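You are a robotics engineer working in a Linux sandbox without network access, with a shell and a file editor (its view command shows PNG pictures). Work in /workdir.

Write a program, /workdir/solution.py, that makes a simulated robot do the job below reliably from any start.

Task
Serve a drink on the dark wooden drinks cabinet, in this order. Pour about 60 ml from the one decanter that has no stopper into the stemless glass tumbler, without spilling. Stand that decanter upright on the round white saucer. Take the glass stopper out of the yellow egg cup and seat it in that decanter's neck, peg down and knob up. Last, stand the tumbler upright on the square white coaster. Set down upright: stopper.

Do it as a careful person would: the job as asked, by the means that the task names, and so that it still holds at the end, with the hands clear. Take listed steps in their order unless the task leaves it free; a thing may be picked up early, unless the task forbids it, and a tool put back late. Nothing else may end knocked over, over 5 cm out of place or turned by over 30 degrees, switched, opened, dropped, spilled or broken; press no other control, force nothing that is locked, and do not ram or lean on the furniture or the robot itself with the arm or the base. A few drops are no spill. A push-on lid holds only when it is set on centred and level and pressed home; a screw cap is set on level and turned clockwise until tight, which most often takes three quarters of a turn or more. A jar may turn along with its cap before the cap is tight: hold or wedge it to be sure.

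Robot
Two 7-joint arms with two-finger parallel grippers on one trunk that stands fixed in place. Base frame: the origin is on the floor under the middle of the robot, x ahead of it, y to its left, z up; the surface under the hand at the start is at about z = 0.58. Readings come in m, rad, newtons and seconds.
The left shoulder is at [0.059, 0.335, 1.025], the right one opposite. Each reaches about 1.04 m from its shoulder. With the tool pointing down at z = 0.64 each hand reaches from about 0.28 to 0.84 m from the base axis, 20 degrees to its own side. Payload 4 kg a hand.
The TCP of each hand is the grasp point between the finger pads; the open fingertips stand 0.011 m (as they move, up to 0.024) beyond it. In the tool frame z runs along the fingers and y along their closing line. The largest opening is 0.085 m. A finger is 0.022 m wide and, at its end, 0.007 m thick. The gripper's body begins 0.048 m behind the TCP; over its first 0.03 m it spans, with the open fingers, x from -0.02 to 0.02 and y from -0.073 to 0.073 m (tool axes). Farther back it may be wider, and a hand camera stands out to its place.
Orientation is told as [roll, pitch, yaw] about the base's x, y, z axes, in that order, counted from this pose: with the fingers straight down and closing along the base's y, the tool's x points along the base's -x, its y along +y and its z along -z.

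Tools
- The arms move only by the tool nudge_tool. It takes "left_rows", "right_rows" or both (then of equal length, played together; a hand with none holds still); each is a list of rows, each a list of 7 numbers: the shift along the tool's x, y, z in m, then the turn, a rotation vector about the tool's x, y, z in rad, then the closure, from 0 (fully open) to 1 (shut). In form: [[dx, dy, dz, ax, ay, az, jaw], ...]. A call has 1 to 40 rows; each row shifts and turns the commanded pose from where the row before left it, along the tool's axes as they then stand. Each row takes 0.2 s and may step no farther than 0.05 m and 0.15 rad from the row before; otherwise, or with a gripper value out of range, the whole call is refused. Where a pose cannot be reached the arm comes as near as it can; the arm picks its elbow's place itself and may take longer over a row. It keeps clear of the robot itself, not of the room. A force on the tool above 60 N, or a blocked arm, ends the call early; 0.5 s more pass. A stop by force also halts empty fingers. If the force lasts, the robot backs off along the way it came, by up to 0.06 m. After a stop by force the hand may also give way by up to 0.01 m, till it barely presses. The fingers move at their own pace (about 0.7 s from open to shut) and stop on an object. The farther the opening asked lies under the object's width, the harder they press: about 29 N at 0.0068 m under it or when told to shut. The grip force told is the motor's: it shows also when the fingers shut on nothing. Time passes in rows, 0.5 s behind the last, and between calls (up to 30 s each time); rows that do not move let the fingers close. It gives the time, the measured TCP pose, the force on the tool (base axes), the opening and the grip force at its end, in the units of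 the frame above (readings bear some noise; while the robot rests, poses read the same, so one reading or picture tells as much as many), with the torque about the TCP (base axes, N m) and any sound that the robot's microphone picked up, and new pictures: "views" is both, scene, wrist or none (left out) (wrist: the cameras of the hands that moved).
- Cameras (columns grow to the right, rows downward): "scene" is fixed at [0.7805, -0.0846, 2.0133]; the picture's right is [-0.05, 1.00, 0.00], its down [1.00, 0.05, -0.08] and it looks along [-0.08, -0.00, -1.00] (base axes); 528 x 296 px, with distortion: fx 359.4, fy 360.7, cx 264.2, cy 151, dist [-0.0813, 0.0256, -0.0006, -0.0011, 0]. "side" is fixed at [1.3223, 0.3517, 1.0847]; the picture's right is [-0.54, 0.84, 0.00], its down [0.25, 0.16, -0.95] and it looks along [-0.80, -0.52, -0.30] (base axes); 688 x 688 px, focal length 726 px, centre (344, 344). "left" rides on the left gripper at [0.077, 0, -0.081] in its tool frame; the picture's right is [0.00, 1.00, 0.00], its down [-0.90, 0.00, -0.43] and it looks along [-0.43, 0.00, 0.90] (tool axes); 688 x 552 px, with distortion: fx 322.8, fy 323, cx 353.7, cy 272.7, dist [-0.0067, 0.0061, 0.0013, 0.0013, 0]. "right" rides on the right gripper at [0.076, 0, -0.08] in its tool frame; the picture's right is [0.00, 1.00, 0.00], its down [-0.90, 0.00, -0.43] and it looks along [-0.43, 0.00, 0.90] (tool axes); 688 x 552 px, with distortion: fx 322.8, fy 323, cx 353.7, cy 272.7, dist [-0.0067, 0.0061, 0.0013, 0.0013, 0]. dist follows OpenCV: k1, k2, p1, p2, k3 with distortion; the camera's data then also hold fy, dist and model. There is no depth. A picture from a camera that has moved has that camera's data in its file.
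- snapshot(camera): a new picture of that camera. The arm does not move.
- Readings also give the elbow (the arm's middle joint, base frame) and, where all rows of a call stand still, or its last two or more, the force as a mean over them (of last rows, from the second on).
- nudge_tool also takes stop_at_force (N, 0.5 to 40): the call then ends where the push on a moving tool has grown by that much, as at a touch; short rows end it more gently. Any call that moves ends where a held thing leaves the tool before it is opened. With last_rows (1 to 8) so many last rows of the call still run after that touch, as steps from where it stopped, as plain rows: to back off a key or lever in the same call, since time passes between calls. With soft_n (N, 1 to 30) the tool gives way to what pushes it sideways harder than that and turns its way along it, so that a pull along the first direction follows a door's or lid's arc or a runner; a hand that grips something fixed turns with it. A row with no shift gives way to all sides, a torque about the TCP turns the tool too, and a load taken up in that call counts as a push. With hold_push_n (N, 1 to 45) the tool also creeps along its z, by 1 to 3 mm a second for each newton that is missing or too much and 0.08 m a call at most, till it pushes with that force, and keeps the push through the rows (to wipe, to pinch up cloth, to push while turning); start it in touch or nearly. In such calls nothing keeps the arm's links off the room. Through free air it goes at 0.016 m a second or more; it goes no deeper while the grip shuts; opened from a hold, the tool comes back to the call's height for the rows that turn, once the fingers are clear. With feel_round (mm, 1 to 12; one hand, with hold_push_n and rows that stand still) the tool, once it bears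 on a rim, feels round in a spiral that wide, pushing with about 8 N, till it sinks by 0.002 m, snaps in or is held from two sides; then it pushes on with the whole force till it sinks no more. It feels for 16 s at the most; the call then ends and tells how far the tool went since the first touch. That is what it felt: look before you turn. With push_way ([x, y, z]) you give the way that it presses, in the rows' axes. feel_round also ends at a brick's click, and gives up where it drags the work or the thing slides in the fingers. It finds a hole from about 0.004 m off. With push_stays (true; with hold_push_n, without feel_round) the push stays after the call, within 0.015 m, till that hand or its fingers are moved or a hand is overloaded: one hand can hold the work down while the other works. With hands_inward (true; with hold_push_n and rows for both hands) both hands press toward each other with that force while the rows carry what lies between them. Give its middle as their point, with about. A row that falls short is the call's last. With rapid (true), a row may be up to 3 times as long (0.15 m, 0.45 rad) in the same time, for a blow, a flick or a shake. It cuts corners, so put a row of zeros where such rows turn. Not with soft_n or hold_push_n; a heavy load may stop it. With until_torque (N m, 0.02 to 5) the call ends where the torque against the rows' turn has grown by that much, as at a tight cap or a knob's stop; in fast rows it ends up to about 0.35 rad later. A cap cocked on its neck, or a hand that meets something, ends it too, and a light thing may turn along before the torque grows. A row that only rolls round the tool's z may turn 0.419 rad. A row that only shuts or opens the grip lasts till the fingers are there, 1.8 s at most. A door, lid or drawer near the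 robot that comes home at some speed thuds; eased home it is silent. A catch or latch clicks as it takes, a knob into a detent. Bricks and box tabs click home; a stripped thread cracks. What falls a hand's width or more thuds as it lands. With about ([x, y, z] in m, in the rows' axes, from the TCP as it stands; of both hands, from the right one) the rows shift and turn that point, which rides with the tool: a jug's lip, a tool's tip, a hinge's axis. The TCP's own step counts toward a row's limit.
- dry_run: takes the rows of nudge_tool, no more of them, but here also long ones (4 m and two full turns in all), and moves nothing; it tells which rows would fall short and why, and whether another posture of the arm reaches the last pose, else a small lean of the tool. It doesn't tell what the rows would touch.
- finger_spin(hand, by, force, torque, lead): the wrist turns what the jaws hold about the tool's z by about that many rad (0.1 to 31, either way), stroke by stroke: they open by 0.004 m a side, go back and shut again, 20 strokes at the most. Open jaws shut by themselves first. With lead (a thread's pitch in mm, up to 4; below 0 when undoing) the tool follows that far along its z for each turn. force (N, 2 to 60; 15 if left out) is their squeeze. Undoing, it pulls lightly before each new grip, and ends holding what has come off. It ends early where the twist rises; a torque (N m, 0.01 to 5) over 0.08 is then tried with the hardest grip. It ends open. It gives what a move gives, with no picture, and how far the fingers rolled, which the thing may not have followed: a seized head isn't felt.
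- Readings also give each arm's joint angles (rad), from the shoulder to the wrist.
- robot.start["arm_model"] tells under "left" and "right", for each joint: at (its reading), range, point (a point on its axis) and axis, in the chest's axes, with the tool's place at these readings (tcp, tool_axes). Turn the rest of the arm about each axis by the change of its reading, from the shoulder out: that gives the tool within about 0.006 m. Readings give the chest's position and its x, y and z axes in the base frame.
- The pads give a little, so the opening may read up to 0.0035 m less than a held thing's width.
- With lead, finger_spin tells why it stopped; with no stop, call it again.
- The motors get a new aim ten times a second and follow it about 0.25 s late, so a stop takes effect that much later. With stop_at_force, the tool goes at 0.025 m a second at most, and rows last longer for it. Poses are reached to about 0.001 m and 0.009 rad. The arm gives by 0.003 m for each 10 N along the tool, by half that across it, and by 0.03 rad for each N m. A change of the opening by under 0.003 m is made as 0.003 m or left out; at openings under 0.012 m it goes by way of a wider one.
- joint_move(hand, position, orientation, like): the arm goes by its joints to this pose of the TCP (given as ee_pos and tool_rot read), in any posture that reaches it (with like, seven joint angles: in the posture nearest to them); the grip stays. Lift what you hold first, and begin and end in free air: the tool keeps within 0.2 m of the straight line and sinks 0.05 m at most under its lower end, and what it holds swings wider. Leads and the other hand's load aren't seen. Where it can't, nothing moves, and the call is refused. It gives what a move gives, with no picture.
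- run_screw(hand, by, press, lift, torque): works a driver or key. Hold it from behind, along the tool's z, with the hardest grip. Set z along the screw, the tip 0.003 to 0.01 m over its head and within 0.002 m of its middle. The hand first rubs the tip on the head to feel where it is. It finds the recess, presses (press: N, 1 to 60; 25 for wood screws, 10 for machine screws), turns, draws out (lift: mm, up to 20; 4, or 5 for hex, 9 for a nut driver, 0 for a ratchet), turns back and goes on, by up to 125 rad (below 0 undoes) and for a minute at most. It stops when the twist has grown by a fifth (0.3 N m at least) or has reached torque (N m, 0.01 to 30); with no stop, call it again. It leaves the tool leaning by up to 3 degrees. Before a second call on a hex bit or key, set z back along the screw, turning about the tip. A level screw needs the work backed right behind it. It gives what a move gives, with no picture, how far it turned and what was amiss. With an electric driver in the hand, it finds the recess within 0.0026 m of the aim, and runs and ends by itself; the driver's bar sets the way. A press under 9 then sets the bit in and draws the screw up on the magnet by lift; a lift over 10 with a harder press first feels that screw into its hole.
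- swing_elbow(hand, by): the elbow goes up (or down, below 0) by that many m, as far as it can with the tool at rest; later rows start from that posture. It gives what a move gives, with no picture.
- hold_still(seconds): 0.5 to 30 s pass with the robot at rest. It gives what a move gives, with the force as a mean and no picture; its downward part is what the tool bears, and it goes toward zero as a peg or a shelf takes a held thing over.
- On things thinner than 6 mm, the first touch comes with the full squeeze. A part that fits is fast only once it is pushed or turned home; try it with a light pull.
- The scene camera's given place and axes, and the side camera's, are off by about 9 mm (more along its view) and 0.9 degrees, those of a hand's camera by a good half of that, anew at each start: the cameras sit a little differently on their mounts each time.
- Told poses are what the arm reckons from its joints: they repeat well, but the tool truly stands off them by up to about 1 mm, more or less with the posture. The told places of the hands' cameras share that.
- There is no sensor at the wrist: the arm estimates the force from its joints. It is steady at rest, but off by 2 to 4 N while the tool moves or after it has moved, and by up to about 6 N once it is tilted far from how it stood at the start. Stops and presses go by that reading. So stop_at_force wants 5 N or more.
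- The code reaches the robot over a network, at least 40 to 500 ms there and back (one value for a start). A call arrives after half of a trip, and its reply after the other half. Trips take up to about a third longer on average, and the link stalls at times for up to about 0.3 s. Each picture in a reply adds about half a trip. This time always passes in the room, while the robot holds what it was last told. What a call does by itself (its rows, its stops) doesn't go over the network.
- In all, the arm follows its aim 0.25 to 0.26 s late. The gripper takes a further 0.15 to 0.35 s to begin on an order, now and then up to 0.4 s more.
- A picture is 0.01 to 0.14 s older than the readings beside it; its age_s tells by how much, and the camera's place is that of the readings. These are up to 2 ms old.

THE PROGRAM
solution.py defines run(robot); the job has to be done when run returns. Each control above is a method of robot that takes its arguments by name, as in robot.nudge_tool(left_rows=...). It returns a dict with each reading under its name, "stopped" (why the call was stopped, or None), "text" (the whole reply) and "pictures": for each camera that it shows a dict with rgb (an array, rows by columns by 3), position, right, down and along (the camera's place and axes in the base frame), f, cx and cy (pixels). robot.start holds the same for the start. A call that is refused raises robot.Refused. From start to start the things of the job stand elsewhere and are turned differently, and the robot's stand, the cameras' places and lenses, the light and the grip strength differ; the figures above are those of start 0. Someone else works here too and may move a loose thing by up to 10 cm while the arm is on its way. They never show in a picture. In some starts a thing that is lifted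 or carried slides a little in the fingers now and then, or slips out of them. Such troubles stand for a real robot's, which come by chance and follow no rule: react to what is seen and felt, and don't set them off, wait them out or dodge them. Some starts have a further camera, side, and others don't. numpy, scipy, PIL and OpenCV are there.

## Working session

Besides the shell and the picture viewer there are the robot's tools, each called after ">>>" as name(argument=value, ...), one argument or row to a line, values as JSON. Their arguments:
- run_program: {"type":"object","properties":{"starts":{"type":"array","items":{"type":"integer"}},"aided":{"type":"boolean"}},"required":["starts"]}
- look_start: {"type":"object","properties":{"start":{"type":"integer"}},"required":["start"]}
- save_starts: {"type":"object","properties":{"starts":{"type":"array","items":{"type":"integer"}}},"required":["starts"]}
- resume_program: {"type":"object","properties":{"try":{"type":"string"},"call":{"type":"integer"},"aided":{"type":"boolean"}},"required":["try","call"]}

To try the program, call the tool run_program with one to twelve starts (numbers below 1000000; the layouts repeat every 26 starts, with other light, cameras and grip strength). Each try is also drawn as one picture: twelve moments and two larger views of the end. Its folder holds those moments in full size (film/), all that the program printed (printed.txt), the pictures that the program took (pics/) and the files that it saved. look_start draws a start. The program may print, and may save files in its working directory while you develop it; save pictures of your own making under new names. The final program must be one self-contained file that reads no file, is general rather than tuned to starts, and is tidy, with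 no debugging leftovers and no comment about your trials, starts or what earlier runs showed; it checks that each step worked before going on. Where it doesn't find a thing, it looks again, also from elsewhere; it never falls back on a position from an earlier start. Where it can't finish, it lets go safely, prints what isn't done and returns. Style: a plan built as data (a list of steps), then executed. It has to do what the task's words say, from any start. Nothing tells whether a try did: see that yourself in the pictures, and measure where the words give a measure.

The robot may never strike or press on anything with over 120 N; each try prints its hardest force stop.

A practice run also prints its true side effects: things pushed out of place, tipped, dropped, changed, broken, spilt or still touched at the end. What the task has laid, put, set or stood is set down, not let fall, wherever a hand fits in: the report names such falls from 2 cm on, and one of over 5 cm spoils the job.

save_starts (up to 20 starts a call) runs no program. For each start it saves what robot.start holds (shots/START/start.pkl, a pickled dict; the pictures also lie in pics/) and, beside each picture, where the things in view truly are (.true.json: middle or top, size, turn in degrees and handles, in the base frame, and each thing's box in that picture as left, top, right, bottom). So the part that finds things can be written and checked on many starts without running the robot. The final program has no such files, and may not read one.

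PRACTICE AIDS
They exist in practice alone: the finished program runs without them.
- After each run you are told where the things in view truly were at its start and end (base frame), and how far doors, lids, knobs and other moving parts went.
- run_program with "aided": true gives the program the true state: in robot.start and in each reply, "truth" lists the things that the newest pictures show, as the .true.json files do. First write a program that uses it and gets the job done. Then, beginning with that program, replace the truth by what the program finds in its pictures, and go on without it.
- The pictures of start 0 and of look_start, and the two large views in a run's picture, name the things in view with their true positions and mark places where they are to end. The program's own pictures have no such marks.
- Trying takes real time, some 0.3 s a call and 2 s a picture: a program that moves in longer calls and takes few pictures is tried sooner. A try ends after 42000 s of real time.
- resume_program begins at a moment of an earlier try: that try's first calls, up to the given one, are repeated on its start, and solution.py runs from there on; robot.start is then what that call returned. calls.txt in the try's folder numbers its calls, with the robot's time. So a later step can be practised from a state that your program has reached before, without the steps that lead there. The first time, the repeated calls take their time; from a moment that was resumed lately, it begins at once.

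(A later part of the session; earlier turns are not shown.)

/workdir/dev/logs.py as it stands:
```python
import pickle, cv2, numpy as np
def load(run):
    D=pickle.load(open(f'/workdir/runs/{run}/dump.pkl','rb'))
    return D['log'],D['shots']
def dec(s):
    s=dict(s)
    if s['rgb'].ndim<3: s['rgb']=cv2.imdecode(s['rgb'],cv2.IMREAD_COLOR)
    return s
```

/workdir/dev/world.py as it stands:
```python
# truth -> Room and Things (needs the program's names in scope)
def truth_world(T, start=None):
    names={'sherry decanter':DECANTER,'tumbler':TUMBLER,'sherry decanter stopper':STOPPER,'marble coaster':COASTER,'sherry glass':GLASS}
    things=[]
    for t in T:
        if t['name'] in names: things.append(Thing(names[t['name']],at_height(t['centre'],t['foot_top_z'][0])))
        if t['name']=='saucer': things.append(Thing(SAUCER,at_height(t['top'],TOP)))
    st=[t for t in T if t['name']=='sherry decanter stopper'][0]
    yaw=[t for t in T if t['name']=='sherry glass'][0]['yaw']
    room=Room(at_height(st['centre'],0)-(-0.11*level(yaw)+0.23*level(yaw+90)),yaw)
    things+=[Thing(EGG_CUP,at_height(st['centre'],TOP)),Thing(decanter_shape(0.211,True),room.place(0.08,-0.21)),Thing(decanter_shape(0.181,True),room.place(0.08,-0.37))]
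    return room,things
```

```bash
cd /workdir && sed -n 1,330p src/h_job.py
```

```text
# ------------------------------------------------------------------------------------ the job

NOBODY = (np.array([[-5.0, 0.0, 0.0]]), np.zeros(1))        # balls of an arm that is out of the way
DETOUR = 3.5                                                # price of setting a thing down on the way
ATTEMPTS = 8                                                # at each step
STRAY = 0.11                                                # how far somebody else may move a thing
# Views of each hand over the cabinet: how far to its own side it looks, the camera's dips and its rolls.
SURVEY = ((0.32, (40, 50, 60), (0,)), (0.12, (55, 65), (180, 90, -90)), (-0.1, (35, 45, 55), (0, 180)), (0.24, (60, 70), (90, -90)))
# Where a peg is tried, one place after the other, about the place where its hole was seen.
PROBES = np.vstack([np.zeros(3), ring(0.002, 0, 6), ring(0.0038, 0, 12)])
SHORTFALL = 6                                               # ml that are not worth topping up
SWELL = 4                                                   # ml by which the level seems higher under the stream
FIRST_TILT, LAST_TILT = 78, POUR_PATH[-1][0]                # between these the drink begins to run


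@dataclass
class Hold:
    hand: str
    thing: Thing
    foot: np.ndarray                # in the tool frame
    up: np.ndarray
    width: float
    bearer: Thing                   # what it was taken from
    lifted: bool = False


class Option(namedtuple("Option", "hand ways bearer")):
    """The ways in which one hand can move a thing onto a bearer (None for the cabinet)."""

    @property
    def cost(self):
        return self.ways.cost.min(initial=np.inf)

    def best(self):
        if not len(self.ways):
            raise Trouble("there is no way to move it from where it is")
        return self.ways.best(1)


def cheapest(options):
    return min(options, key=lambda option: option.cost)


def other(hand):
    return HANDS[hand == "left"]


def joined(*balls):
    return tuple(np.concatenate(part) for part in zip(*balls))


def keep_out(place, radius, height):
    """A stand-in for whatever may stand about a place."""
    return Thing(Shape("unknown", (), ((radius, height),), None, 0), place)


class Job:
    def __init__(self, robot):
        self.hands = Hands(robot)
        self.eyes = Eyes(self.hands)
        self.chance = np.random.default_rng(0)
        self.room, self.things = None, []
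        self.hold, self.lost, self.setbacks = None, None, 0
        self.refused = {hand: np.zeros((0, 7)) for hand in HANDS}       # postures that the robot found no way to
        self.tilt, self.poured = 0.0, 0.0

    # ---- what is known

    def thing(self, name):
        return next(t for t in self.things if t.name == name)

    def standing(self, things=None):
        return [t for t in things or self.things if not (self.hold and t is self.hold.thing)]

    def bearers(self, thing):
        """The things that are made to bear this one."""
        return [t for t in self.standing() if t.name in SEATS and SEATS[t.name].rider == thing.name]

    def bearer_of(self, thing):
        """The thing that this one stands on, or None for the cabinet."""
        return next((t for t in self.bearers(thing) if np.linalg.norm(t.seat - thing.foot) < 0.035), None)

    def planner(self, hand, others=NOBODY, things=None):
        """A planner for a hand as if it were empty. Plans that are yet to be begun keep something in reserve."""
        return Planner(self.hands.arms[hand], self.room, self.standing(things), others,
                       1.04 if self.hold or self.setbacks > 1 else 0.94, self.hands.width(hand))

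    def loaded(self, hand):
        """A planner for a hand as it is."""
        planner = self.planner(hand)
        return planner.holding(self.hold.thing) if self.hold and self.hold.hand == hand else planner

    def present(self, hand):
        """The one way that consists of staying as the arm is."""
        q, (position, axes) = self.hands.joints(hand), self.hands.pose(hand)
        held = (self.hold.foot, self.hold.up) if self.hold and self.hold.hand == hand else (UP, UP)
        arrays = [np.array([a]) for a in (q, position, axes, *held, 0.0, 0.0)]
        return Ways(*arrays, legs=(Leg("now", arrays[1], arrays[2], arrays[0]),))

    def body(self, hand):
        now = self.present(hand)
        return self.loaded(hand).body(now.q, now)

    def shaken(self, hand, ways):
        """The ways with their costs blurred, more after each setback, so that a new attempt goes differently."""
        refusals = (spans(ways.legs[0].q * LEVERS, self.refused[hand] * LEVERS) < 0.35).sum(axis=1)
        return replace(ways, cost=ways.cost + 2 * refusals + self.chance.uniform(0, 0.5 * self.setbacks, len(ways)))

    def free_spots(self, thing, count):
        """Open places on the cabinet that both arms get to best, and a price for each."""
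        radius = thing.shape.bulk[0][0]
        spots = self.room.spots(0.03, radius + 0.025)
        gap = self.room.distance(spots + 0.004 * UP, [t for t in self.standing() if t is not thing], cabinet=False) - radius
        reach = np.sort([np.linalg.norm((spots - arm.shoulder)[:, :2], axis=1) for arm in self.hands.arms.values()], axis=0)
        prices = 10 * np.maximum(reach[1] - 0.78, 0) + 8 * np.abs(reach[0] - 0.68) + 25 * np.maximum(0.06 - gap, 0)
        prices += self.chance.uniform(0, 0.2 + 0.3 * self.setbacks, len(spots))
        chosen = []
        for i in np.argsort(prices):
            if gap[i] > 0.02 and len(chosen) < count and all(apart(spots[i], spots[j]) > 0.055 for j in chosen):
                chosen.append(i)
        return spots[chosen].reshape(-1, 3), prices[chosen] - min(prices[chosen], default=0)

    # ---- moving an empty hand

    def travel(self, hand, ways, insist=True):
        """Take an empty hand to the first leg of the best of these ways that it can get to; returns that way.

        If it insists, the other hand has to make way where that is in the way and empty.
        """
        planner = self.planner(hand, self.body(other(hand)))
        free = ways[planner.strain(ways.legs[0].q)[:, 0] <= 1.05]
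        for _ in range(4 if len(free) else 0):
            route, way = planner.transit(self.hands.joints(hand), self.shaken(hand, free).best(24), self.chance)
            if way is None:
                break
            try:
                self.hands.swing(hand, route)
                return way
            except Refusal:
                self.refused[hand] = np.vstack([self.refused[hand], route[-1]])
        if self.hold or not insist:
            raise Trouble(f"there is no free path for the {hand} hand")
        self.park(other(hand), insist=False)
        return self.travel(hand, ways, insist=False)

    def park(self, hand, clear_of=NOBODY, insist=True):
        """Raise an empty hand near its own shoulder."""
        planner = self.planner(hand, joined(self.body(other(hand)), clear_of))
        side = 1 if hand == "left" else -1
        places = list(product((-30, 0, 30, 60), (0.4, 0.5), (0.0, 0.15)))
        position = np.array([planner.arm.shoulder + far * level(side * a) + z * UP for a, far, z in places])
        axes = np.array([facing(side * a, 60) for a, _, _ in places])
        self.travel(hand, planner.postures("park", position, axes, (-30, 0, 30)), insist)

    def watch(self, hand, target, subjects, clear_of=NOBODY, unlike=(), **sights):
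        """Put an empty hand where it sees a place, crosswise to other eyes and clear of the other arm. Tells if it could."""
        views = self.planner(hand, joined(self.body(other(hand)), clear_of)).views(target, subjects, **sights)
        if not len(views):
            self.park(hand, clear_of)
            return False
        sight = unit((camera_place(views.position, views.axes) - target) * [1, 1, 0])
        views.cost = views.cost + sum(1.5 * (sight @ unit((eye - target) * [1, 1, 0])) ** 2 for eye in unlike)
        self.travel(hand, views)
        return True

    # ---- looking

    def look(self, *cameras):
        self.hands.wait(0.5)
        return [self.eyes.look(camera) for camera in cameras]

    def survey(self):
        """Find the cabinet, then look along it with both hands and find what stands on it."""
        views = self.look("scene", *HANDS * (self.setbacks > 0))
        self.room = self.eyes.find_cabinet(views)
        self.things = [keep_out(self.room.place(0, v), 0.2, 0.26) for v in np.arange(-0.4, 0.41, 0.1)]
        for hand, side in zip(HANDS, (1, -1)):
            self.park(other(hand))
            for along, dips, rolls in SURVEY:
                u, v = (-0.08, side * along) + self.chance.uniform(-0.06, 0.06, 2) * (self.setbacks > 0)
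                if self.watch(hand, self.room.place(u, v), self.things, dips=dips, distances=(0.48, 0.56), rolls=rolls):
                    views += self.look(hand)
        self.things = self.eyes.find_all(views)
        self.room = self.eyes.room

    def look_round(self, hands, views, target, subjects, **sights):
        """These views and more of a place, each from a new side, by these hands in turn."""
        for hand in hands:
            if self.watch(hand, target, subjects, unlike=[view.eye for view in views], **sights):
                views = views + self.look(hand)
        return views

    def cleared(self, thing, views):
        """The views without what other things hide of this one."""
        hiders = [t.foot + part for t in self.standing() if t not in (thing, *self.bearers(thing)) for part in t.slices()]
        if self.hold:
            position, axes = self.hands.pose(self.hold.hand)
            lean = swing_onto(UP, axes @ self.hold.up)
            hiders += [position + axes @ self.hold.foot + part @ lean.T for part in self.hold.thing.slices()]
        return [view.hidden_by([*view.hiders, *hiders]) for view in views]

    def locate(self, thing, views, reach):
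        """The best match of a thing, on one of its bearers or on the cabinet within reach of its last place."""
        beside = [t for t in self.standing() if t is not thing and t.foot[2] < TOP + 0.003]
        found = [self.eyes.place(thing.shape, views, bearer.seat, 0.018) for bearer in self.bearers(thing)]
        found.append(self.eyes.place(thing.shape, views, at_height(thing.foot, TOP), reach, beside))
        return max(found, key=lambda match_and_foot: match_and_foot[0])

    def refined(self, thing, views, foot):
        """A decanter counts as standing right under its lip, since it may lean in a saucer."""
        if thing.shape is not DECANTER:
            return foot
        return self.eyes.under_neck(views, foot, 0.021 if foot[2] > TOP + 0.003 else 0.006)

    def confirm(self, thing, views):
        """Make sure that the views show a thing in its place rather than elsewhere; returns where they show its foot."""
        views, clear = self.cleared(thing, views), thing.shape.clear
        seen = match(thing.shape.outline, thing.foot[None], UP, views)[1][0]
        fit, foot = self.eyes.place(thing.shape, views, thing.foot, 0.012)
        rival, elsewhere = self.locate(thing, views, STRAY)
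        moved = rival > max(fit + 0.02 * (1 + self.setbacks), 0.7 * clear) and apart(elsewhere, thing.foot) > 0.022
        if moved or fit < 0.6 * clear * seen / (seen + 0.3):
            self.lost = thing
            raise Trouble(f"the {thing.name} is not to be seen in its place")
        return self.refined(thing, views, foot) if seen > 0.3 else thing.foot

    def correct(self, thing, views):
        """Confirm a thing and put its place right; returns by how much."""
        shift = self.confirm(thing, views) - thing.foot
        if np.linalg.norm(shift) > 0.014:
            self.lost = thing
            raise Trouble(f"the {thing.name} is off its place")
        thing.foot = thing.foot + shift
        return shift

    def seek(self, lost):
        """Look from several sides for a lost thing, and for what stood under and on it."""
        pile = sorted((t for t in self.standing() if apart(t.foot, lost.foot) < 0.035), key=lambda t: t.foot[2])
        free = [hand for hand in HANDS if not (self.hold and self.hold.hand == hand)]
        for hand in free:
            now = self.present(hand)
            if len(self.planner(hand, self.body(other(hand))).follow(now, "rise", now.position + 0.15 * UP, now.axes)):
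                self.hands.glide(hand, now.position[0] + 0.15 * UP, now.axes[0])
        unknown = keep_out(pile[-1].foot, STRAY + lost.shape.bulk[0][0], pile[-1].height)
        self.things.append(unknown)
        try:
            views = self.look_round((free * 4)[:4], [], at_height(lost.foot, TOP + 0.04), (*pile, unknown),
                                    dips=(45, 55, 65), distances=(0.44, 0.52)) + self.look("scene")
        finally:
            self.things.remove(unknown)
        for thing in pile:
            cleared = self.cleared(thing, views)
            found = (self.locate(thing, cleared, reach) for reach in (STRAY + 0.02, 2 * CABINET[1]))
            foot = next((foot for fit, foot in found if fit > thing.shape.clear * (1 - 0.05 * self.setbacks)), None)
            if foot is None:
                raise Trouble(f"the {thing.name} is not to be found")
            thing.foot = self.refined(thing, cleared, foot)
        self.lost = None

    # ---- taking and setting down

    def fetching(self, thing, things):
        """For each hand that may take or has the thing: a planner that holds it, and the ways up to having it lifted."""
        if self.hold and self.hold.thing is thing:
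            planner, now = self.planner(self.hold.hand, things=things).holding(thing), self.present(self.hold.hand)
            return [(self.hold.hand, planner, now if self.hold.lifted else planner.lift(now, self.hold.bearer))]
        bearer, planners = self.bearer_of(thing), [self.planner(hand, things=things) for hand in HANDS]
        return [(hand, planner.holding(thing),
                 planner.holding(thing).lift(self.shaken(hand, planner.grasp(thing, bearer)).best(250), bearer))
                for hand, planner in zip(HANDS, planners)]

    def delivery(self, thing, things, bearer, places=None, prices=0.0):
        """The best option to set a thing on a bearer, or on one of some places of the cabinet."""
        places = np.array([bearer.seat]) if bearer else places
        return cheapest(Option(hand, planner.set_down(ways.best(60), places, bearer, prices), bearer)
                        for hand, planner, ways in self.fetching(thing, things))

    def imagined(self, thing, spot):
        """A thing as if it stood on a spot, and all things with it."""
        moved = Thing(thing.shape, spot)
        return moved, [moved if t is thing else t for t in self.things]

    def take(self, hand, thing, way):
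        """Grasp a thing as this way begins."""
        grasp, bearer = GRASPS[thing.name], self.bearer_of(thing)
        position, axes = way.leg("grasp").position[0], way.leg("grasp").axes[0]
        self.park(hand)
        watched = self.watch(other(hand), thing.foot + 0.6 * thing.height * UP, (thing, bearer),
                             self.planner(hand).swept(way, "before", "grasp"), [camera_place(position, axes)])
        cameras = HANDS if watched else (hand,)
        self.hands.grip(hand, grasp.opening)
        self.travel(hand, way)
        try:
            position = position + self.correct(thing, self.look(*cameras))
            self.hands.glide(hand, position - 0.05 * axes[:, 2], axes)
            position = position + self.correct(thing, self.look(*cameras))
            self.hands.glide(hand, position - 0.045 * axes[:, 2], axes)
            met = self.hands.touch(hand, position, axes, force=10)
            if not met:
                self.hands.grip(hand, 0.0)
            if met or abs(self.hands.width(hand) - grasp.width) > 0.006:
                self.lost = thing
                raise Trouble(f"the {thing.name} did not come between the fingers")
        except Trouble:
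            self.hands.grip(hand, grasp.opening)
            self.hands.glide(hand, position - 0.10 * axes[:, 2], axes)
            raise
        position, axes = self.hands.pose(hand)
        foot, up = np.array([thing.foot - position, UP]) @ axes * [1, 0, 1]         # the pads centre and align it
        self.hold = Hold(hand, thing, foot, unit(up), self.hands.width(hand), bearer)

    def let_go(self):
        """Open the fingers and draw them back."""
        hold, self.hold = self.hold, None
        self.hands.grip(hold.hand, GRASPS[hold.thing.name].opening)
        position, axes = self.hands.pose(hold.hand)
        self.hands.glide(hold.hand, position - 0.10 * axes[:, 2], axes, speed=0.05)

    def check_hold(self):
        """Make sure that what was taken is still between the fingers."""
        hold = self.hold
        if hold and self.hands.width(hold.hand) < hold.width - 0.008:
            position, axes = self.hands.pose(hold.hand)
            hold.thing.foot, self.lost = at_height(position + axes @ hold.foot, TOP), hold.thing
            self.let_go()
            raise Trouble(f"the {hold.thing.name} slipped out of the fingers")

    def carry(self, way, *names):
```

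```bash
cd /workdir && sed -n 330,630p src/h_job.py; cat dev/logger.py dev/vt.py
```

```text
    def carry(self, way, *names):
        """Move the held thing along these legs of a way."""
        hold = self.hold
        for leg in way.legs:
            position, axes = self.hands.pose(hold.hand)
            off = np.linalg.norm(leg.position[0] - position) + 0.2 * np.linalg.norm(turn_between(axes, leg.axes[0]))
            if leg.name in names and off > 0.003:
                self.hands.glide(hold.hand, leg.position[0], leg.axes[0], speed=0.025 if leg.name == "draw" else 0.07)
                self.check_hold()
                hold.lifted = hold.lifted or leg.name != "draw"

    def over(self, place):
        """The tool's pose at which the held thing is upright with its foot at a place."""
        axes = righted(self.hands.pose(self.hold.hand)[1], self.hold.up)
        return place - axes @ self.hold.foot, axes

    def hover(self, place, height, speed=0.05):
        self.hands.glide(self.hold.hand, *self.over(place + height * UP), speed=speed)
        self.check_hold()

    def lower(self, place, force):
        """Lower the held thing toward a place until it is borne, and tell how far above that place this is."""
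        hand, (position, axes) = self.hold.hand, self.over(place)
        heights = [np.inf]
        while len(heights) < 5 and self.hands.touch(hand, position - 0.012 * UP, axes, force, speed=0.008):
            heights.append(self.hands.pose(hand)[0][2] - position[2])
            if heights[-1] < 0.006 or heights[-2] - heights[-1] < 0.002:
                break
        self.check_hold()
        return self.hands.pose(hand)[0][2] - position[2]

    def land(self, place, bearer):
        """Bring the held thing to rest on a place just below it. A peg is tried, lightly, until it finds its hole."""
        pegged, clear = bearer is not None and bearer.shape is DECANTER, 0.03
        for spot in place + (PROBES if pegged else PROBES[:1]):
            self.hover(spot, clear, speed=0.02)
            height = self.lower(spot, force=3 if pegged else 6)
            if -0.009 < height < (0.006 if pegged else 0.02):
                return spot
            clear = max(height, 0) + 0.006
            self.hover(spot, clear, speed=0.02)
            if not 0 < height < PEG - 0.005:
                break
        self.hover(place, 0.05)
        self.lost = bearer
        raise Trouble(f"the {self.hold.thing.name} did not come to rest where it should")

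    def put(self, way, bearer):
        """Set the held thing down as a way has it, on a bearer or on the cabinet."""
        hand, thing = self.hold.hand, self.hold.thing
        planner, down = self.loaded(hand), way.leg("down")
        place = down.position[0] + down.axes[0] @ way.foot[0]
        watch = partial(self.watch, other(hand), place + (0.02 + 0.3 * thing.height) * UP, (bearer,),
                        unlike=[camera_place(down.position[0], down.axes[0])],
                        hiders=self.planner(hand).swept(way, "above", "down"), **CLOSE_LOOK if thing.shape is STOPPER else {})
        watched = watch(clear_of=planner.swept(way, *(leg.name for leg in way.legs)))
        self.carry(way, "draw", "lift", "carry", "above")
        watched = watched or watch(clear_of=planner.swept(way, "above", "down", "away"))
        cameras = HANDS if watched else (hand, "scene")
        for _ in range(2):
            self.hover(place, CARRY_HEIGHTS[0])
            views = self.look(*cameras)
            self.eyes.see_in_hand(self.hold, views)
            if bearer and thing.shape is STOPPER:
                self.confirm(bearer, views)
            elif bearer:
                place = place + self.correct(bearer, views)
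        thing.foot = self.land(place, bearer)
        self.let_go()
        views = self.look(*cameras)
        if bearer and thing.shape is DECANTER:
            thing.foot = self.confirm(thing, views)
            views = self.look_round((other(hand), hand), views, thing.seat, (thing, bearer), **CLOSE_LOOK)
        thing.foot = self.confirm(thing, views)

    def move(self, thing, choose):
        """Take a thing, unless it is in hand, and set it down; choose gives the option to go by."""
        if not self.hold:
            option = choose()
            self.take(option.hand, thing, option.best())
        option = choose()
        if not len(option.ways) and not self.hold.lifted:
            self.let_go()
        self.put(option.best(), option.bearer)

    def aside(self, thing):
        """The best option to get a held thing out of the hand."""
        if thing.shape is STOPPER:
            return self.delivery(thing, self.things, self.thing("egg cup"))
        return self.delivery(thing, self.things, None, *self.free_spots(thing, 6))

    def free_hands(self):
        if self.hold and self.hold.lifted:
            self.move(self.hold.thing, partial(self.aside, self.hold.thing))
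        elif self.hold:
            self.let_go()

    def toward(self, thing, bearer):
        """The best option to bring a thing onto a bearer, or else to where it can be taken anew for that."""
        direct = self.delivery(thing, self.things, bearer)
        if thing.shape is STOPPER:
            return direct if len(direct.ways) or not self.hold else self.aside(thing)
        if direct.cost < DETOUR + 1.5:
            return direct
        spots, prices = self.free_spots(thing, 5)
        prices = prices + DETOUR + [self.delivery(*self.imagined(thing, spot), bearer).cost for spot in spots]
        return cheapest([direct, self.delivery(thing, self.things, None, spots, prices)])

    def stand(self, thing, on):
        """Stand a thing on another one, and do it again while it is seen to be off the middle."""
        thing, bearer = self.thing(thing), self.thing(on)
        if self.hold and self.hold.thing is not thing:
            self.free_hands()
        for moves in range(5):
            slack = min(0.008 + 0.002 * (moves + self.setbacks), 0.02)
            if not self.hold and self.bearer_of(thing) is bearer and apart(thing.foot, bearer.foot) < slack:
                return
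            self.move(thing, partial(self.toward, thing, bearer))
        raise Trouble(f"the {thing.name} does not stand on the {bearer.name}")

    # ---- pouring

    @staticmethod
    def gauging(planner, way, tumbler):
        """What the other hand has to keep clear of while this way of pouring is gone, and how it sees the level."""
        return planner.swept(way, "over", "tilt", "pour"), dict(
            target=tumbler.foot + 0.03 * UP, subjects=(tumbler,), hiders=planner.swept(way, "pour"), **LEVEL_LOOK)

    def pouring(self, tumbler, things):
        """The best option to pour into a tumbler, with the other hand watching, and to set the decanter down."""
        decanter, saucer, options = self.thing("decanter"), self.thing("saucer"), []
        for hand, planner, ways in self.fetching(decanter, things):
            ways = planner.pour(ways.best(80), tumbler)
            prices, untried = np.full(len(ways), np.inf), np.ones(len(ways), bool)
            for _ in range(8):
                if not untried.any() or ways.cost[untried].min() > (ways.cost + prices).min():
                    break
                first = np.flatnonzero(untried)[np.argmin(ways.cost[untried])]
                clear_of, sights = self.gauging(planner, ways[[first]], tumbler)
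                alike = (ways.choice == ways.choice[first]).all(axis=1)
                prices[alike] = self.planner(other(hand), clear_of, things).views(**sights).cost.min(initial=np.inf)
                untried &= ~alike
            ways = replace(ways, cost=ways.cost + prices)[np.isfinite(prices)].best(60)
            spots, prices = self.free_spots(decanter, 4)
            options += [Option(hand, planner.set_down(ways, np.array([saucer.seat]), saucer), saucer),
                        Option(hand, planner.set_down(ways.best(20), spots, None, prices + DETOUR + 0.5), None)]
        return cheapest(options)

    def make_room(self, cost):
        """Move the tumbler to where the pouring costs much less than this, if there is such a place. Tells if it did."""
        tumbler = self.thing("tumbler")
        spots, prices = self.free_spots(tumbler, 6)
        prices = prices + DETOUR + [self.pouring(*self.imagined(tumbler, spot)).cost for spot in spots]
        choose = partial(self.delivery, tumbler, self.things, None, spots, prices)
        if choose().cost >= cost:
            return False
        self.move(tumbler, choose)
        return True

    def ready_to_pour(self, decanter, tumbler):
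        """Get the decanter into a hand that can pour from it; returns the way to go on."""
        if self.hold and self.hold.thing is not decanter:
            self.free_hands()
        option = self.pouring(tumbler, self.things)
        if not self.hold and option.cost > DETOUR + 4 + self.setbacks and self.make_room(option.cost):
            option = self.pouring(tumbler, self.things)
        if not self.hold and len(option.ways):
            self.take(option.hand, decanter, option.ways.best(1))
            option = self.pouring(tumbler, self.things)
        if not len(option.ways):
            self.move(decanter, partial(self.aside, decanter))
            raise Trouble("there was no way to pour from where the things stood")
        return option.ways.best(1)

    def pour(self, ml):
        """Pour from the open decanter into the tumbler."""
        if self.poured > ml - SHORTFALL:
            return
        tumbler = self.thing("tumbler")
        way = self.ready_to_pour(self.thing("decanter"), tumbler)
        hand, watcher, planner = self.hold.hand, other(self.hold.hand), self.loaded(self.hold.hand)
        legs = ("now", "draw", "lift", "rise", "over")
        if self.watch(watcher, tumbler.foot + 0.05 * UP, (tumbler,), planner.swept(way, *legs),
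                      hiders=self.body(hand), dips=(40, 52, 64)):
            self.correct(tumbler, self.look(watcher))
        self.carry(way, *legs)
        clear_of, sights = self.gauging(planner, way, tumbler)
        if not self.watch(watcher, clear_of=clear_of, **sights):
            raise Trouble("the free hand cannot watch the tumbler")
        upright, tilted = way.leg("over").axes[0], way.leg("pour").axes[0]
        side = -np.sign(np.cross(upright @ way.up[0], tilted @ way.up[0]) @ upright[:, 2])
        tip = partial(self.tip, partial(pouring_pose, upright, self.hold.foot, self.hold.up, tumbler.foot + tumbler.height * UP, side))
        try:
            for tilt, speed in ((0, 12), (55, 12), (FIRST_TILT, 8)):
                tip(tilt, speed)
                views = self.look(watcher)
                self.confirm(tumbler, views)
            self.meter(tip, Gauge(tumbler, views[0], self.poured), watcher, ml)
        finally:
            if self.hold:
                tip(min(self.tilt, 55), 12)
                tip(0, 12)

    def tip(self, pose_at, tilt, speed):
        """Tip the decanter over the tumbler to a tilt, at so many degrees a second."""
        count = min(40, 1 + int(abs(tilt - self.tilt) / (speed * ROW_TIME)))
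        shares = (1 - np.cos(np.linspace(0, np.pi, count + 1)[1:])) / 2
        stopped = self.hands.trace(self.hold.hand, [pose_at(t) for t in self.tilt + shares * (tilt - self.tilt)])
        self.tilt = tilt
        self.check_hold()
        if stopped:
            raise Trouble(f"the pouring hand was stopped: {stopped}")

    def meter(self, tip, gauge, watcher, ml):
        """Tip on for a thin stream until the level is about to reach the mark; let it settle, and top it up if need be."""
        while True:
            flow = 0.0
            while self.poured + 1.5 * flow < ml + SWELL:
                if self.tilt >= LAST_TILT:
                    raise Trouble("too little drink is seen to come")
                wanted, before, since = np.clip((ml - self.poured) / 7, 1.5, 4.5), self.poured, self.hands.time
                step = np.clip(0.1 * flow + 0.2 * (wanted - flow), -0.6, 0.9)
                tip(self.tilt + step, abs(step) / (3.5 * ROW_TIME) + 0.01)
                self.poured = self.read(gauge, watcher)
                flow += 0.5 * ((self.poured - before) / (self.hands.time - since) - flow)
            running = self.tilt
            tip(running - 7, 15)
            self.hands.wait(3.5)
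            self.poured = float(np.median([self.read(gauge, watcher) for _ in range(3)]))
            if self.poured > ml - SHORTFALL:
                return
            tip(running - 1, 4)

    def read(self, gauge, watcher):
        view = self.eyes.look(watcher)
        if not gauge.in_place(view):
            self.lost = self.thing("tumbler")
            raise Trouble("the tumbler has gone from under the lip")
        return gauge.read(view)

    # ---- the course of the job

    def finish(self):
        """Take the hands away."""
        for hand in HANDS:
            self.park(hand)

    def accomplish(self, step):
        """Do a step, anew after each setback. Tells if it was done."""
        for self.setbacks in range(ATTEMPTS):
            try:
                self.check_hold()
                if self.lost:
                    self.seek(self.lost)
                step.action(self, **step.arguments)
                return True
            except Trouble as trouble:
                print(f"{step.text}: {trouble}")
        return False

    def stand_down(self):
        """Lower what is held straight down until something bears it, and let go."""
        if self.hold:
            position, axes = self.hands.pose(self.hold.hand)
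            self.lower(at_height(position + axes @ self.hold.foot, TOP), force=6)
            self.let_go()

    def give_up(self):
        """Leave everything as safely as may be."""
        for measure in (self.free_hands, self.stand_down, self.finish) if self.room else ():
            try:
                measure()
            except Trouble as trouble:
                print(trouble)


Step = namedtuple("Step", "text action arguments")
PLAN = [
    Step("find the things on the cabinet", Job.survey, {}),
    Step("pour about 60 ml into the tumbler", Job.pour, dict(ml=60)),
    Step("stand the decanter on the saucer", Job.stand, dict(thing="decanter", on="saucer")),
    Step("seat the stopper in the decanter", Job.stand, dict(thing="stopper", on="decanter")),
    Step("stand the tumbler on the coaster", Job.stand, dict(thing="tumbler", on="coaster")),
    Step("take the hands clear", Job.finish, {}),
]


def run(robot):
    job = Job(robot)
    for number, step in enumerate(PLAN):
        if not job.accomplish(step):
            job.give_up()
            print("not done:", "; ".join(step.text for step in PLAN[number:]))
            return
    print(f"done, with about {job.poured:.0f} ml in the tumbler")


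import pickle, time, traceback, inspect, builtins
NOTES = []
def note(*a): NOTES.append(' '.join(str(x) for x in a))
def print(*a): note('##', *a); builtins.print(*a)
TRUE = {'decanter': 'sherry decanter', 'tumbler': 'tumbler', 'stopper': 'sherry decanter stopper', 'coaster': 'marble coaster', 'saucer': 'saucer', 'egg cup': 'egg cup'}
def mm(v): return '(' + ' '.join('%.1f' % x for x in 1000 * np.asarray(v)) + ')'
class Logged:
    """dev only: keeps replies, pictures and truth"""
    def __init__(s, robot):
        s.r = robot; s.start = robot.start; s.Refused = robot.Refused; s.log = []; s.shots = []; s.known = []; s.state = {}; s.job = None
        s.keep('start', {}, robot.start)
    def true(s, name):
        return next((t for t in s.known if t['name'] == TRUE.get(name, name)), None)
    def keep(s, name, kw, r):
        s.state.update({k: v for k, v in r.items() if k not in ('pictures', 'truth', 'text')})
        T = r.get('truth') or []
        tag = '/'.join(f.function for f in inspect.stack(0)[2:12] if f.function not in ('call', 'f', '<listcomp>', 'run', 'picture', 'trace', 'plain_run', '<module>', 'accomplish', 'look', 'spied'))
        hold = s.job and s.job.hold
        for t in T:
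            old = [o for o in s.known if o['name'] == t['name']]; c = lambda t: np.array(t.get('centre', t.get('top')))
            if old and not (hold and TRUE[hold.thing.name] == t['name']) and t['name'] not in ('blue-rimmed saucer', 'wine glass'):
                o = min(old, key=lambda o: np.linalg.norm(c(o) - c(t)))
                if np.linalg.norm(c(o) - c(t)) > 0.012 and (t['name'] != 'sherry glass' or apart(c(o), c(t)) < 0.11):
                    note('TRUEMOVE', len(s.log), tag, t['name'], c(o), c(t), 'tilt', t.get('tilt'), 'tcp', np.round([np.linalg.norm(c(o) - s.state[h + '_ee_pos']) for h in HANDS], 2))
        names = {t['name'] for t in T if t['name'] != 'sherry glass'}
        new = [t for t in T if t['name'] == 'sherry glass']
        s.known = [t for t in s.known if t['name'] not in names and not (t['name'] == 'sherry glass' and any(apart(t['centre'], n['centre']) < 0.11 for n in new))] + list(T)
        s.log.append((name, tag, kw, {k: v for k, v in r.items() if k not in ('pictures',)}))
        for c, p in (r.get('pictures') or {}).items():
            s.shots.append(dict(p, rgb=cv2.imencode('.png', p['rgb'])[1], camera=c, tag=tag, call=len(s.log) - 1, truth=T, known=list(s.known), state=dict(s.state),
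                                mounts=s.job and dict(s.job.eyes.mounts), things=s.job and [(t.name, t.foot.copy()) for t in s.job.things],
                                hold=hold and (hold.hand, hold.thing.name, hold.foot, hold.up)))
        if r.get('stopped') and ('stop_at_force' not in kw or 'changed by as much' not in r['stopped']): note('STOPPED', len(s.log) - 1, tag, r['stopped'][:150])
    def __getattr__(s, name):
        def f(**kw):
            try: r = getattr(s.r, name)(**kw)
            except s.Refused as e:
                note('REFUSED', len(s.log), name, kw.get('hand'), np.round(kw.get('like', 0), 2), str(e)[:80]); raise
            s.keep(name, kw, r); return r
        return f
def spy(cls, name, say):
    old = getattr(cls, name)
    def spied(self, *a, **k):
        r = old(self, *a, **k)
        try: text = say(self, r, *a, **k)
        except Exception as e: text = None
        if text: note(len(LOG.log) - 1, name, text)
        return r
    setattr(cls, name, spied)
def miss(name, foot):
    t = LOG.true(name)
    return mm((foot - np.array(t.get('centre', t.get('top'))))[:2]) + (' tilt %d' % t['tilt'] if t.get('tilt') else '') if t else ''
def said_hand(e, fit, hold, views):
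    p, R = e.hands.pose(hold.hand); t = LOG.true(hold.thing.name); up = R @ hold.up
    return f"{hold.thing.name} {fit:.2f} tilt {np.degrees(np.arccos(min(up[2], 1))):.1f} " + (f"true {t['tilt']} err {mm(p + R @ hold.foot + up * hold.thing.height / 2 - t['centre'])}" if t else '') + f" w {e.hands.width(hold.hand)}"
spy(Eyes, 'find_all', lambda e, r, views: f'{len(views)} views; ' + '; '.join(t.name[:7] + miss(t.name, t.foot) for t in r))
spy(Job, 'confirm', lambda j, r, thing, views: f"{thing.name} {''.join(v.camera[0] for v in views)} fit {j.eyes.place(thing.shape, j.cleared(thing, views), thing.foot, 0.012)[0]:.2f} shift {mm((r - thing.foot)[:2])} err {miss(thing.name, r)}")
spy(Eyes, 'see_in_hand', said_hand)
spy(Job, 'lower', lambda j, r, *a, **k: '%.1f' % (1000 * r))
spy(Job, 'take', lambda j, r, hand, thing, way: f"{hand} {thing.name} dip {np.degrees(np.arcsin(-j.hands.pose(hand)[1][2, 2])):.0f} draw {1000 * apart(way.leg('lift').position[0], way.leg('grasp').position[0]):.0f} cost {way.cost[0]:.1f} w {j.hands.width(hand)} f {j.hands.readings[hand + '_grip_force']} " + said_hand(j.eyes, 0, j.hold, []))
spy(Job, 'watch', lambda j, r, *a, **k: None if r else 'NOWATCH')
spy(Job, 'seek', lambda j, r, t: t.name + ' err ' + miss(t.name, t.foot))
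spy(Job, 'read', lambda j, r, g, w: f"t {j.hands.time:.1f} tilt {j.tilt:.1f} ml {r:.0f} true {(LOG.true('decanter') or {}).get('tilt')}")
plain_run, plain_init = run, Job.__init__
def init(self, robot): plain_init(self, robot); robot.job = self
Job.__init__ = init
def run(robot):
    global LOG
    LOG = Logged(robot)
    try:
        plain_run(LOG)
        for c in (*HANDS, 'scene'): LOG.snapshot(camera=c)
    except Exception:
        print(traceback.format_exc())
    finally:
        note('calls', len(LOG.log), 'pictures', len(LOG.shots), 't', LOG.state['t'], 'cpu', round(time.process_time()))
        for n in TRUE: note('END', n, LOG.true(n) and {k: v for k, v in LOG.true(n).items() if k in ('centre', 'top', 'tilt')})
        pickle.dump(dict(log=LOG.log, shots=LOG.shots), open('dump.pkl', 'wb')); open('notes.txt', 'w').write('\n'.join(NOTES) + '\n')
# vision test helpers
import sys,time; sys.path.insert(0,'/workdir/dev')
import logs
import glob
for _f in sorted(glob.glob('/workdir/src/[a-g]_*.py')): exec(compile(open(_f).read(),_f,'exec'))
STOPPERED=decanter_shape(0.21,True)
SHAPES={x.name:x for x in (DECANTER,TUMBLER,STOPPER,EGG_CUP,SAUCER,COASTER,GLASS)}
exec(open('/workdir/dev/world.py').read())
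def tr(s,name,key='known'):
    return [t for t in s[key] if t['name']==name]
def tfoot(t):
    return at_height(t['top'],TOP) if 'top' in t else at_height(t['centre'],t['foot_top_z'][0])
def draw(view,P,im=None,col=(0,0,255),k=1):
    if im is None: im=cv2.resize(view.rgb[:,:,::-1].astype(np.uint8),None,fx=k,fy=k,interpolation=cv2.INTER_CUBIC)
    for u,v in view.project(np.asarray(P).reshape(-1,3))[0]:
        if abs(u)<3000 and abs(v)<3000: cv2.circle(im,(int(((u+.5)*k-.5)*16),int(((v+.5)*k-.5)*16)),14,col,-1,cv2.LINE_AA,4)
    return im
def side(view,foot,w=0.07,z0=-0.01,z1=0.22,s=4000,grid=True):
    d=(foot-view.frame()[0])*[1,1,0]; d/=np.linalg.norm(d); r=np.array([d[1],-d[0],0])
    a=np.arange(-w,w,1/s); z=np.arange(z1,z0,-1/s)
    P=foot+a[None,:,None]*r+z[:,None,None]*UP
    uv=view.project(P)[0].astype(np.float32)
    im=cv2.remap(view.rgb[:,:,::-1].copy(),uv,None,cv2.INTER_CUBIC).clip(0,255).astype(np.uint8)
    if grid:
      for zz in np.arange(0,z1,0.01):
        y=int((z1-zz)*s); cv2.putText(im,'%d'%round(zz*1000),(2,y+4),0,0.4,(0,0,255))
        for aa in np.arange(-0.06,0.061,0.01): cv2.circle(im,(int((aa+w)*s),y),1,(0,0,255),-1)
    return im
import pickle
MOUNTS=pickle.load(open('/workdir/dev/mounts.pkl','rb'))
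def sight(s,foot,z):
    d=foot+z*UP-s['position']; return np.linalg.norm(d),np.degrees(np.arctan2(-d[2],np.hypot(*d[:2]))),d@s['along']/np.linalg.norm(d), (d@s['down'])/(d@s['along'])
NAMES={'decanter':'sherry decanter','tumbler':'tumbler','stopper':'sherry decanter stopper','coaster':'marble coaster','saucer':'saucer','stemmed glass':'sherry glass','egg cup':'sherry decanter stopper'}
def true_foot(s,name):
    f=tfoot(tr(s,NAMES[name])[0]); return at_height(f,TOP) if name=='egg cup' else f
def crop(v,name,foot,up=UP,size=300,over=True,pad=1.25):
    P,N,E=SHAPES[name].outline(foot[None],np.array([up]),v.eye); P=P[0][E[0]]; uv=v.project(P)[0]
    c=(uv.max(0)+uv.min(0))/2; r=(uv.max(0)-uv.min(0)).max()/2*pad; k=size/2/r
    M=np.array([[k,0,size/2-k*c[0]],[0,k,size/2-k*c[1]]]); im=cv2.warpAffine(v.rgb[:,:,::-1].copy(),M,(size,size),flags=cv2.INTER_CUBIC)
    if over:
        seen=v.at(v.depth,P)[1]
        for q,ok in zip(uv*k+M[:,2],seen): cv2.circle(im,(int(q[0]*16),int(q[1]*16)),18,(0,0,255) if ok else (255,0,0),-1,cv2.LINE_AA,4)
    return im
def grid(ims,cols,out='/tmp/a.png'):
    ims=list(ims)
    while len(ims)%cols: ims.append(ims[0]*0)
    cv2.imwrite(out,np.vstack([np.hstack(ims[i:i+cols]) for i in range(0,len(ims),cols)]))
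class Stub(Hands):
    def __init__(s,start): s.arms={h:Arm(start['arm_model'][h],np.array(start['chest position'])) for h in HANDS}
    def set(s,shot): s.readings=shot['state']; s.shot=shot
    def picture(s,c): return logs.dec(s.shot)
def replay(run):
    L,S=logs.load(run); H=Stub(L[0][3]); E=Eyes(H)
    def view(s):
        H.set(s); return E.look(s['camera'])
    return L,S,H,E,view
def toolview(s,mounts):
    s=logs.dec(s); h=s['camera']; p=np.array(s['state'][h+'_ee_pos']); R=axes_of(s['state'][h+'_tool_rot'])
    return View(dict(s,position=(s['position']-p)@R,**{k:s[k]@R for k in ('right','down','along')}),mounts)

def surveyed(run):
    L,S,H,E,view=replay(run); sv=[s for s in S if 'survey' in s['tag'] and s['camera'] in HANDS]
    scene=view(S[0]); V=[view(s) for s in sv]; E.find_cabinet([scene]); things=E.find_all(V+[scene])
    return L,S,H,E,view,things

def opened(run):
    L,S,H,E,view0=replay(run); E.room=truth_world(next(s['known'] for s in S if s['things'] and len(s['things'])>9 and s['things'][0][0]!='unknown'))[0]
    def view(s):
        E.mounts.update(s['mounts']); return view0(s)
    return L,S,H,E,view
def held(s):
    h,n,foot,up=s['hold']; p=np.array(s['state'][h+'_ee_pos']); R=axes_of(s['state'][h+'_tool_rot']); return p+R@foot,R@up,p,R
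def upright(im,v):
    r,d=v.frame()[1][:2]; a=np.degrees(np.arctan2(-r[2],-d[2])); n=im.shape[0]
    return cv2.warpAffine(im,cv2.getRotationMatrix2D((n/2,n/2),-a,1),(n,n))
```

```bash
cd /workdir && ls runs | tail -40 && ls dev && cat dev/inhand.py && sed -n 1,60p dev/logs.py
```

```text
003_start0
004_start0
005_start0
006_start0
007_start0
008_start0
008_start2
008_start3
008_start7
009_start0
010_start0
011_start26
011_start27
011_start30
012_start30
013_start27
014_start26
014_start29
014_start30
014_start33
014_start35
014_start48
015_start35
016_start29
017_start48
018_start57
018_start58
018_start60
018_start62
018_start63
018_start64
018_start65
018_start66
018_start67
018_start68
018_start69
018_start70
019_start68
020_start68
ba.py
base.py
build.sh
e1.py
e2.py
e3.py
e4.py
fake.py
fakeall.sh
g_011_start26.pkl
g_011_start27.pkl
g_011_start30.pkl
g_014_start26.pkl
g_014_start29.pkl
g_014_start30.pkl
g_014_start33.pkl
g_014_start35.pkl
g_014_start48.pkl
gcheck.py
gend.py
gs.py
gt.py
gv.py
inhand.py
kin0.py
logger.py
logs.py
mont.py
mounts.pkl
replay.py
spill.py
stir.py
stir.sh
truth.py
vis0.py
vt.py
world.py
exec(open('/workdir/dev/vt.py').read())
name=sys.argv[1]; every=float(sys.argv[2])
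for run in sys.argv[3:]:
    L,S=logs.load(run); st={}; last=None; h=None; print(run)
    holds={s['call']:s['hold'] for s in S}
    for i,(n,tag,kw,r) in enumerate(L):
        st.update(r); T=[t for t in r.get('truth') or [] if t['name']==NAMES[name]]
        hs=[h for h in HANDS if T and st[h+'_grip_force']>10 and np.linalg.norm(np.array(T[0]['centre'])-st[h+'_ee_pos'])<0.1]
        if not hs: continue
        h=hs[0]; R=axes_of(st[h+'_tool_rot']); c=(np.array(T[0]['centre'])-st[h+'_ee_pos'])@R*1000
        if last is None or np.linalg.norm(c-last)>every:
            print('  ',i,'%.0f'%st['t'],tag[:22],np.round(c,0),'tilt',T[0]['tilt'],'w',st[h+'_gripper_width'],'f',st[h+'_grip_force'],'down',np.round(-R[2],2)); last=c
import pickle, cv2, numpy as np
def load(run):
    D=pickle.load(open(f'/workdir/runs/{run}/dump.pkl','rb'))
    return D['log'],D['shots']
def dec(s):
    s=dict(s)
    if s['rgb'].ndim<3: s['rgb']=cv2.imdecode(s['rgb'],cv2.IMREAD_COLOR)
    return s
```

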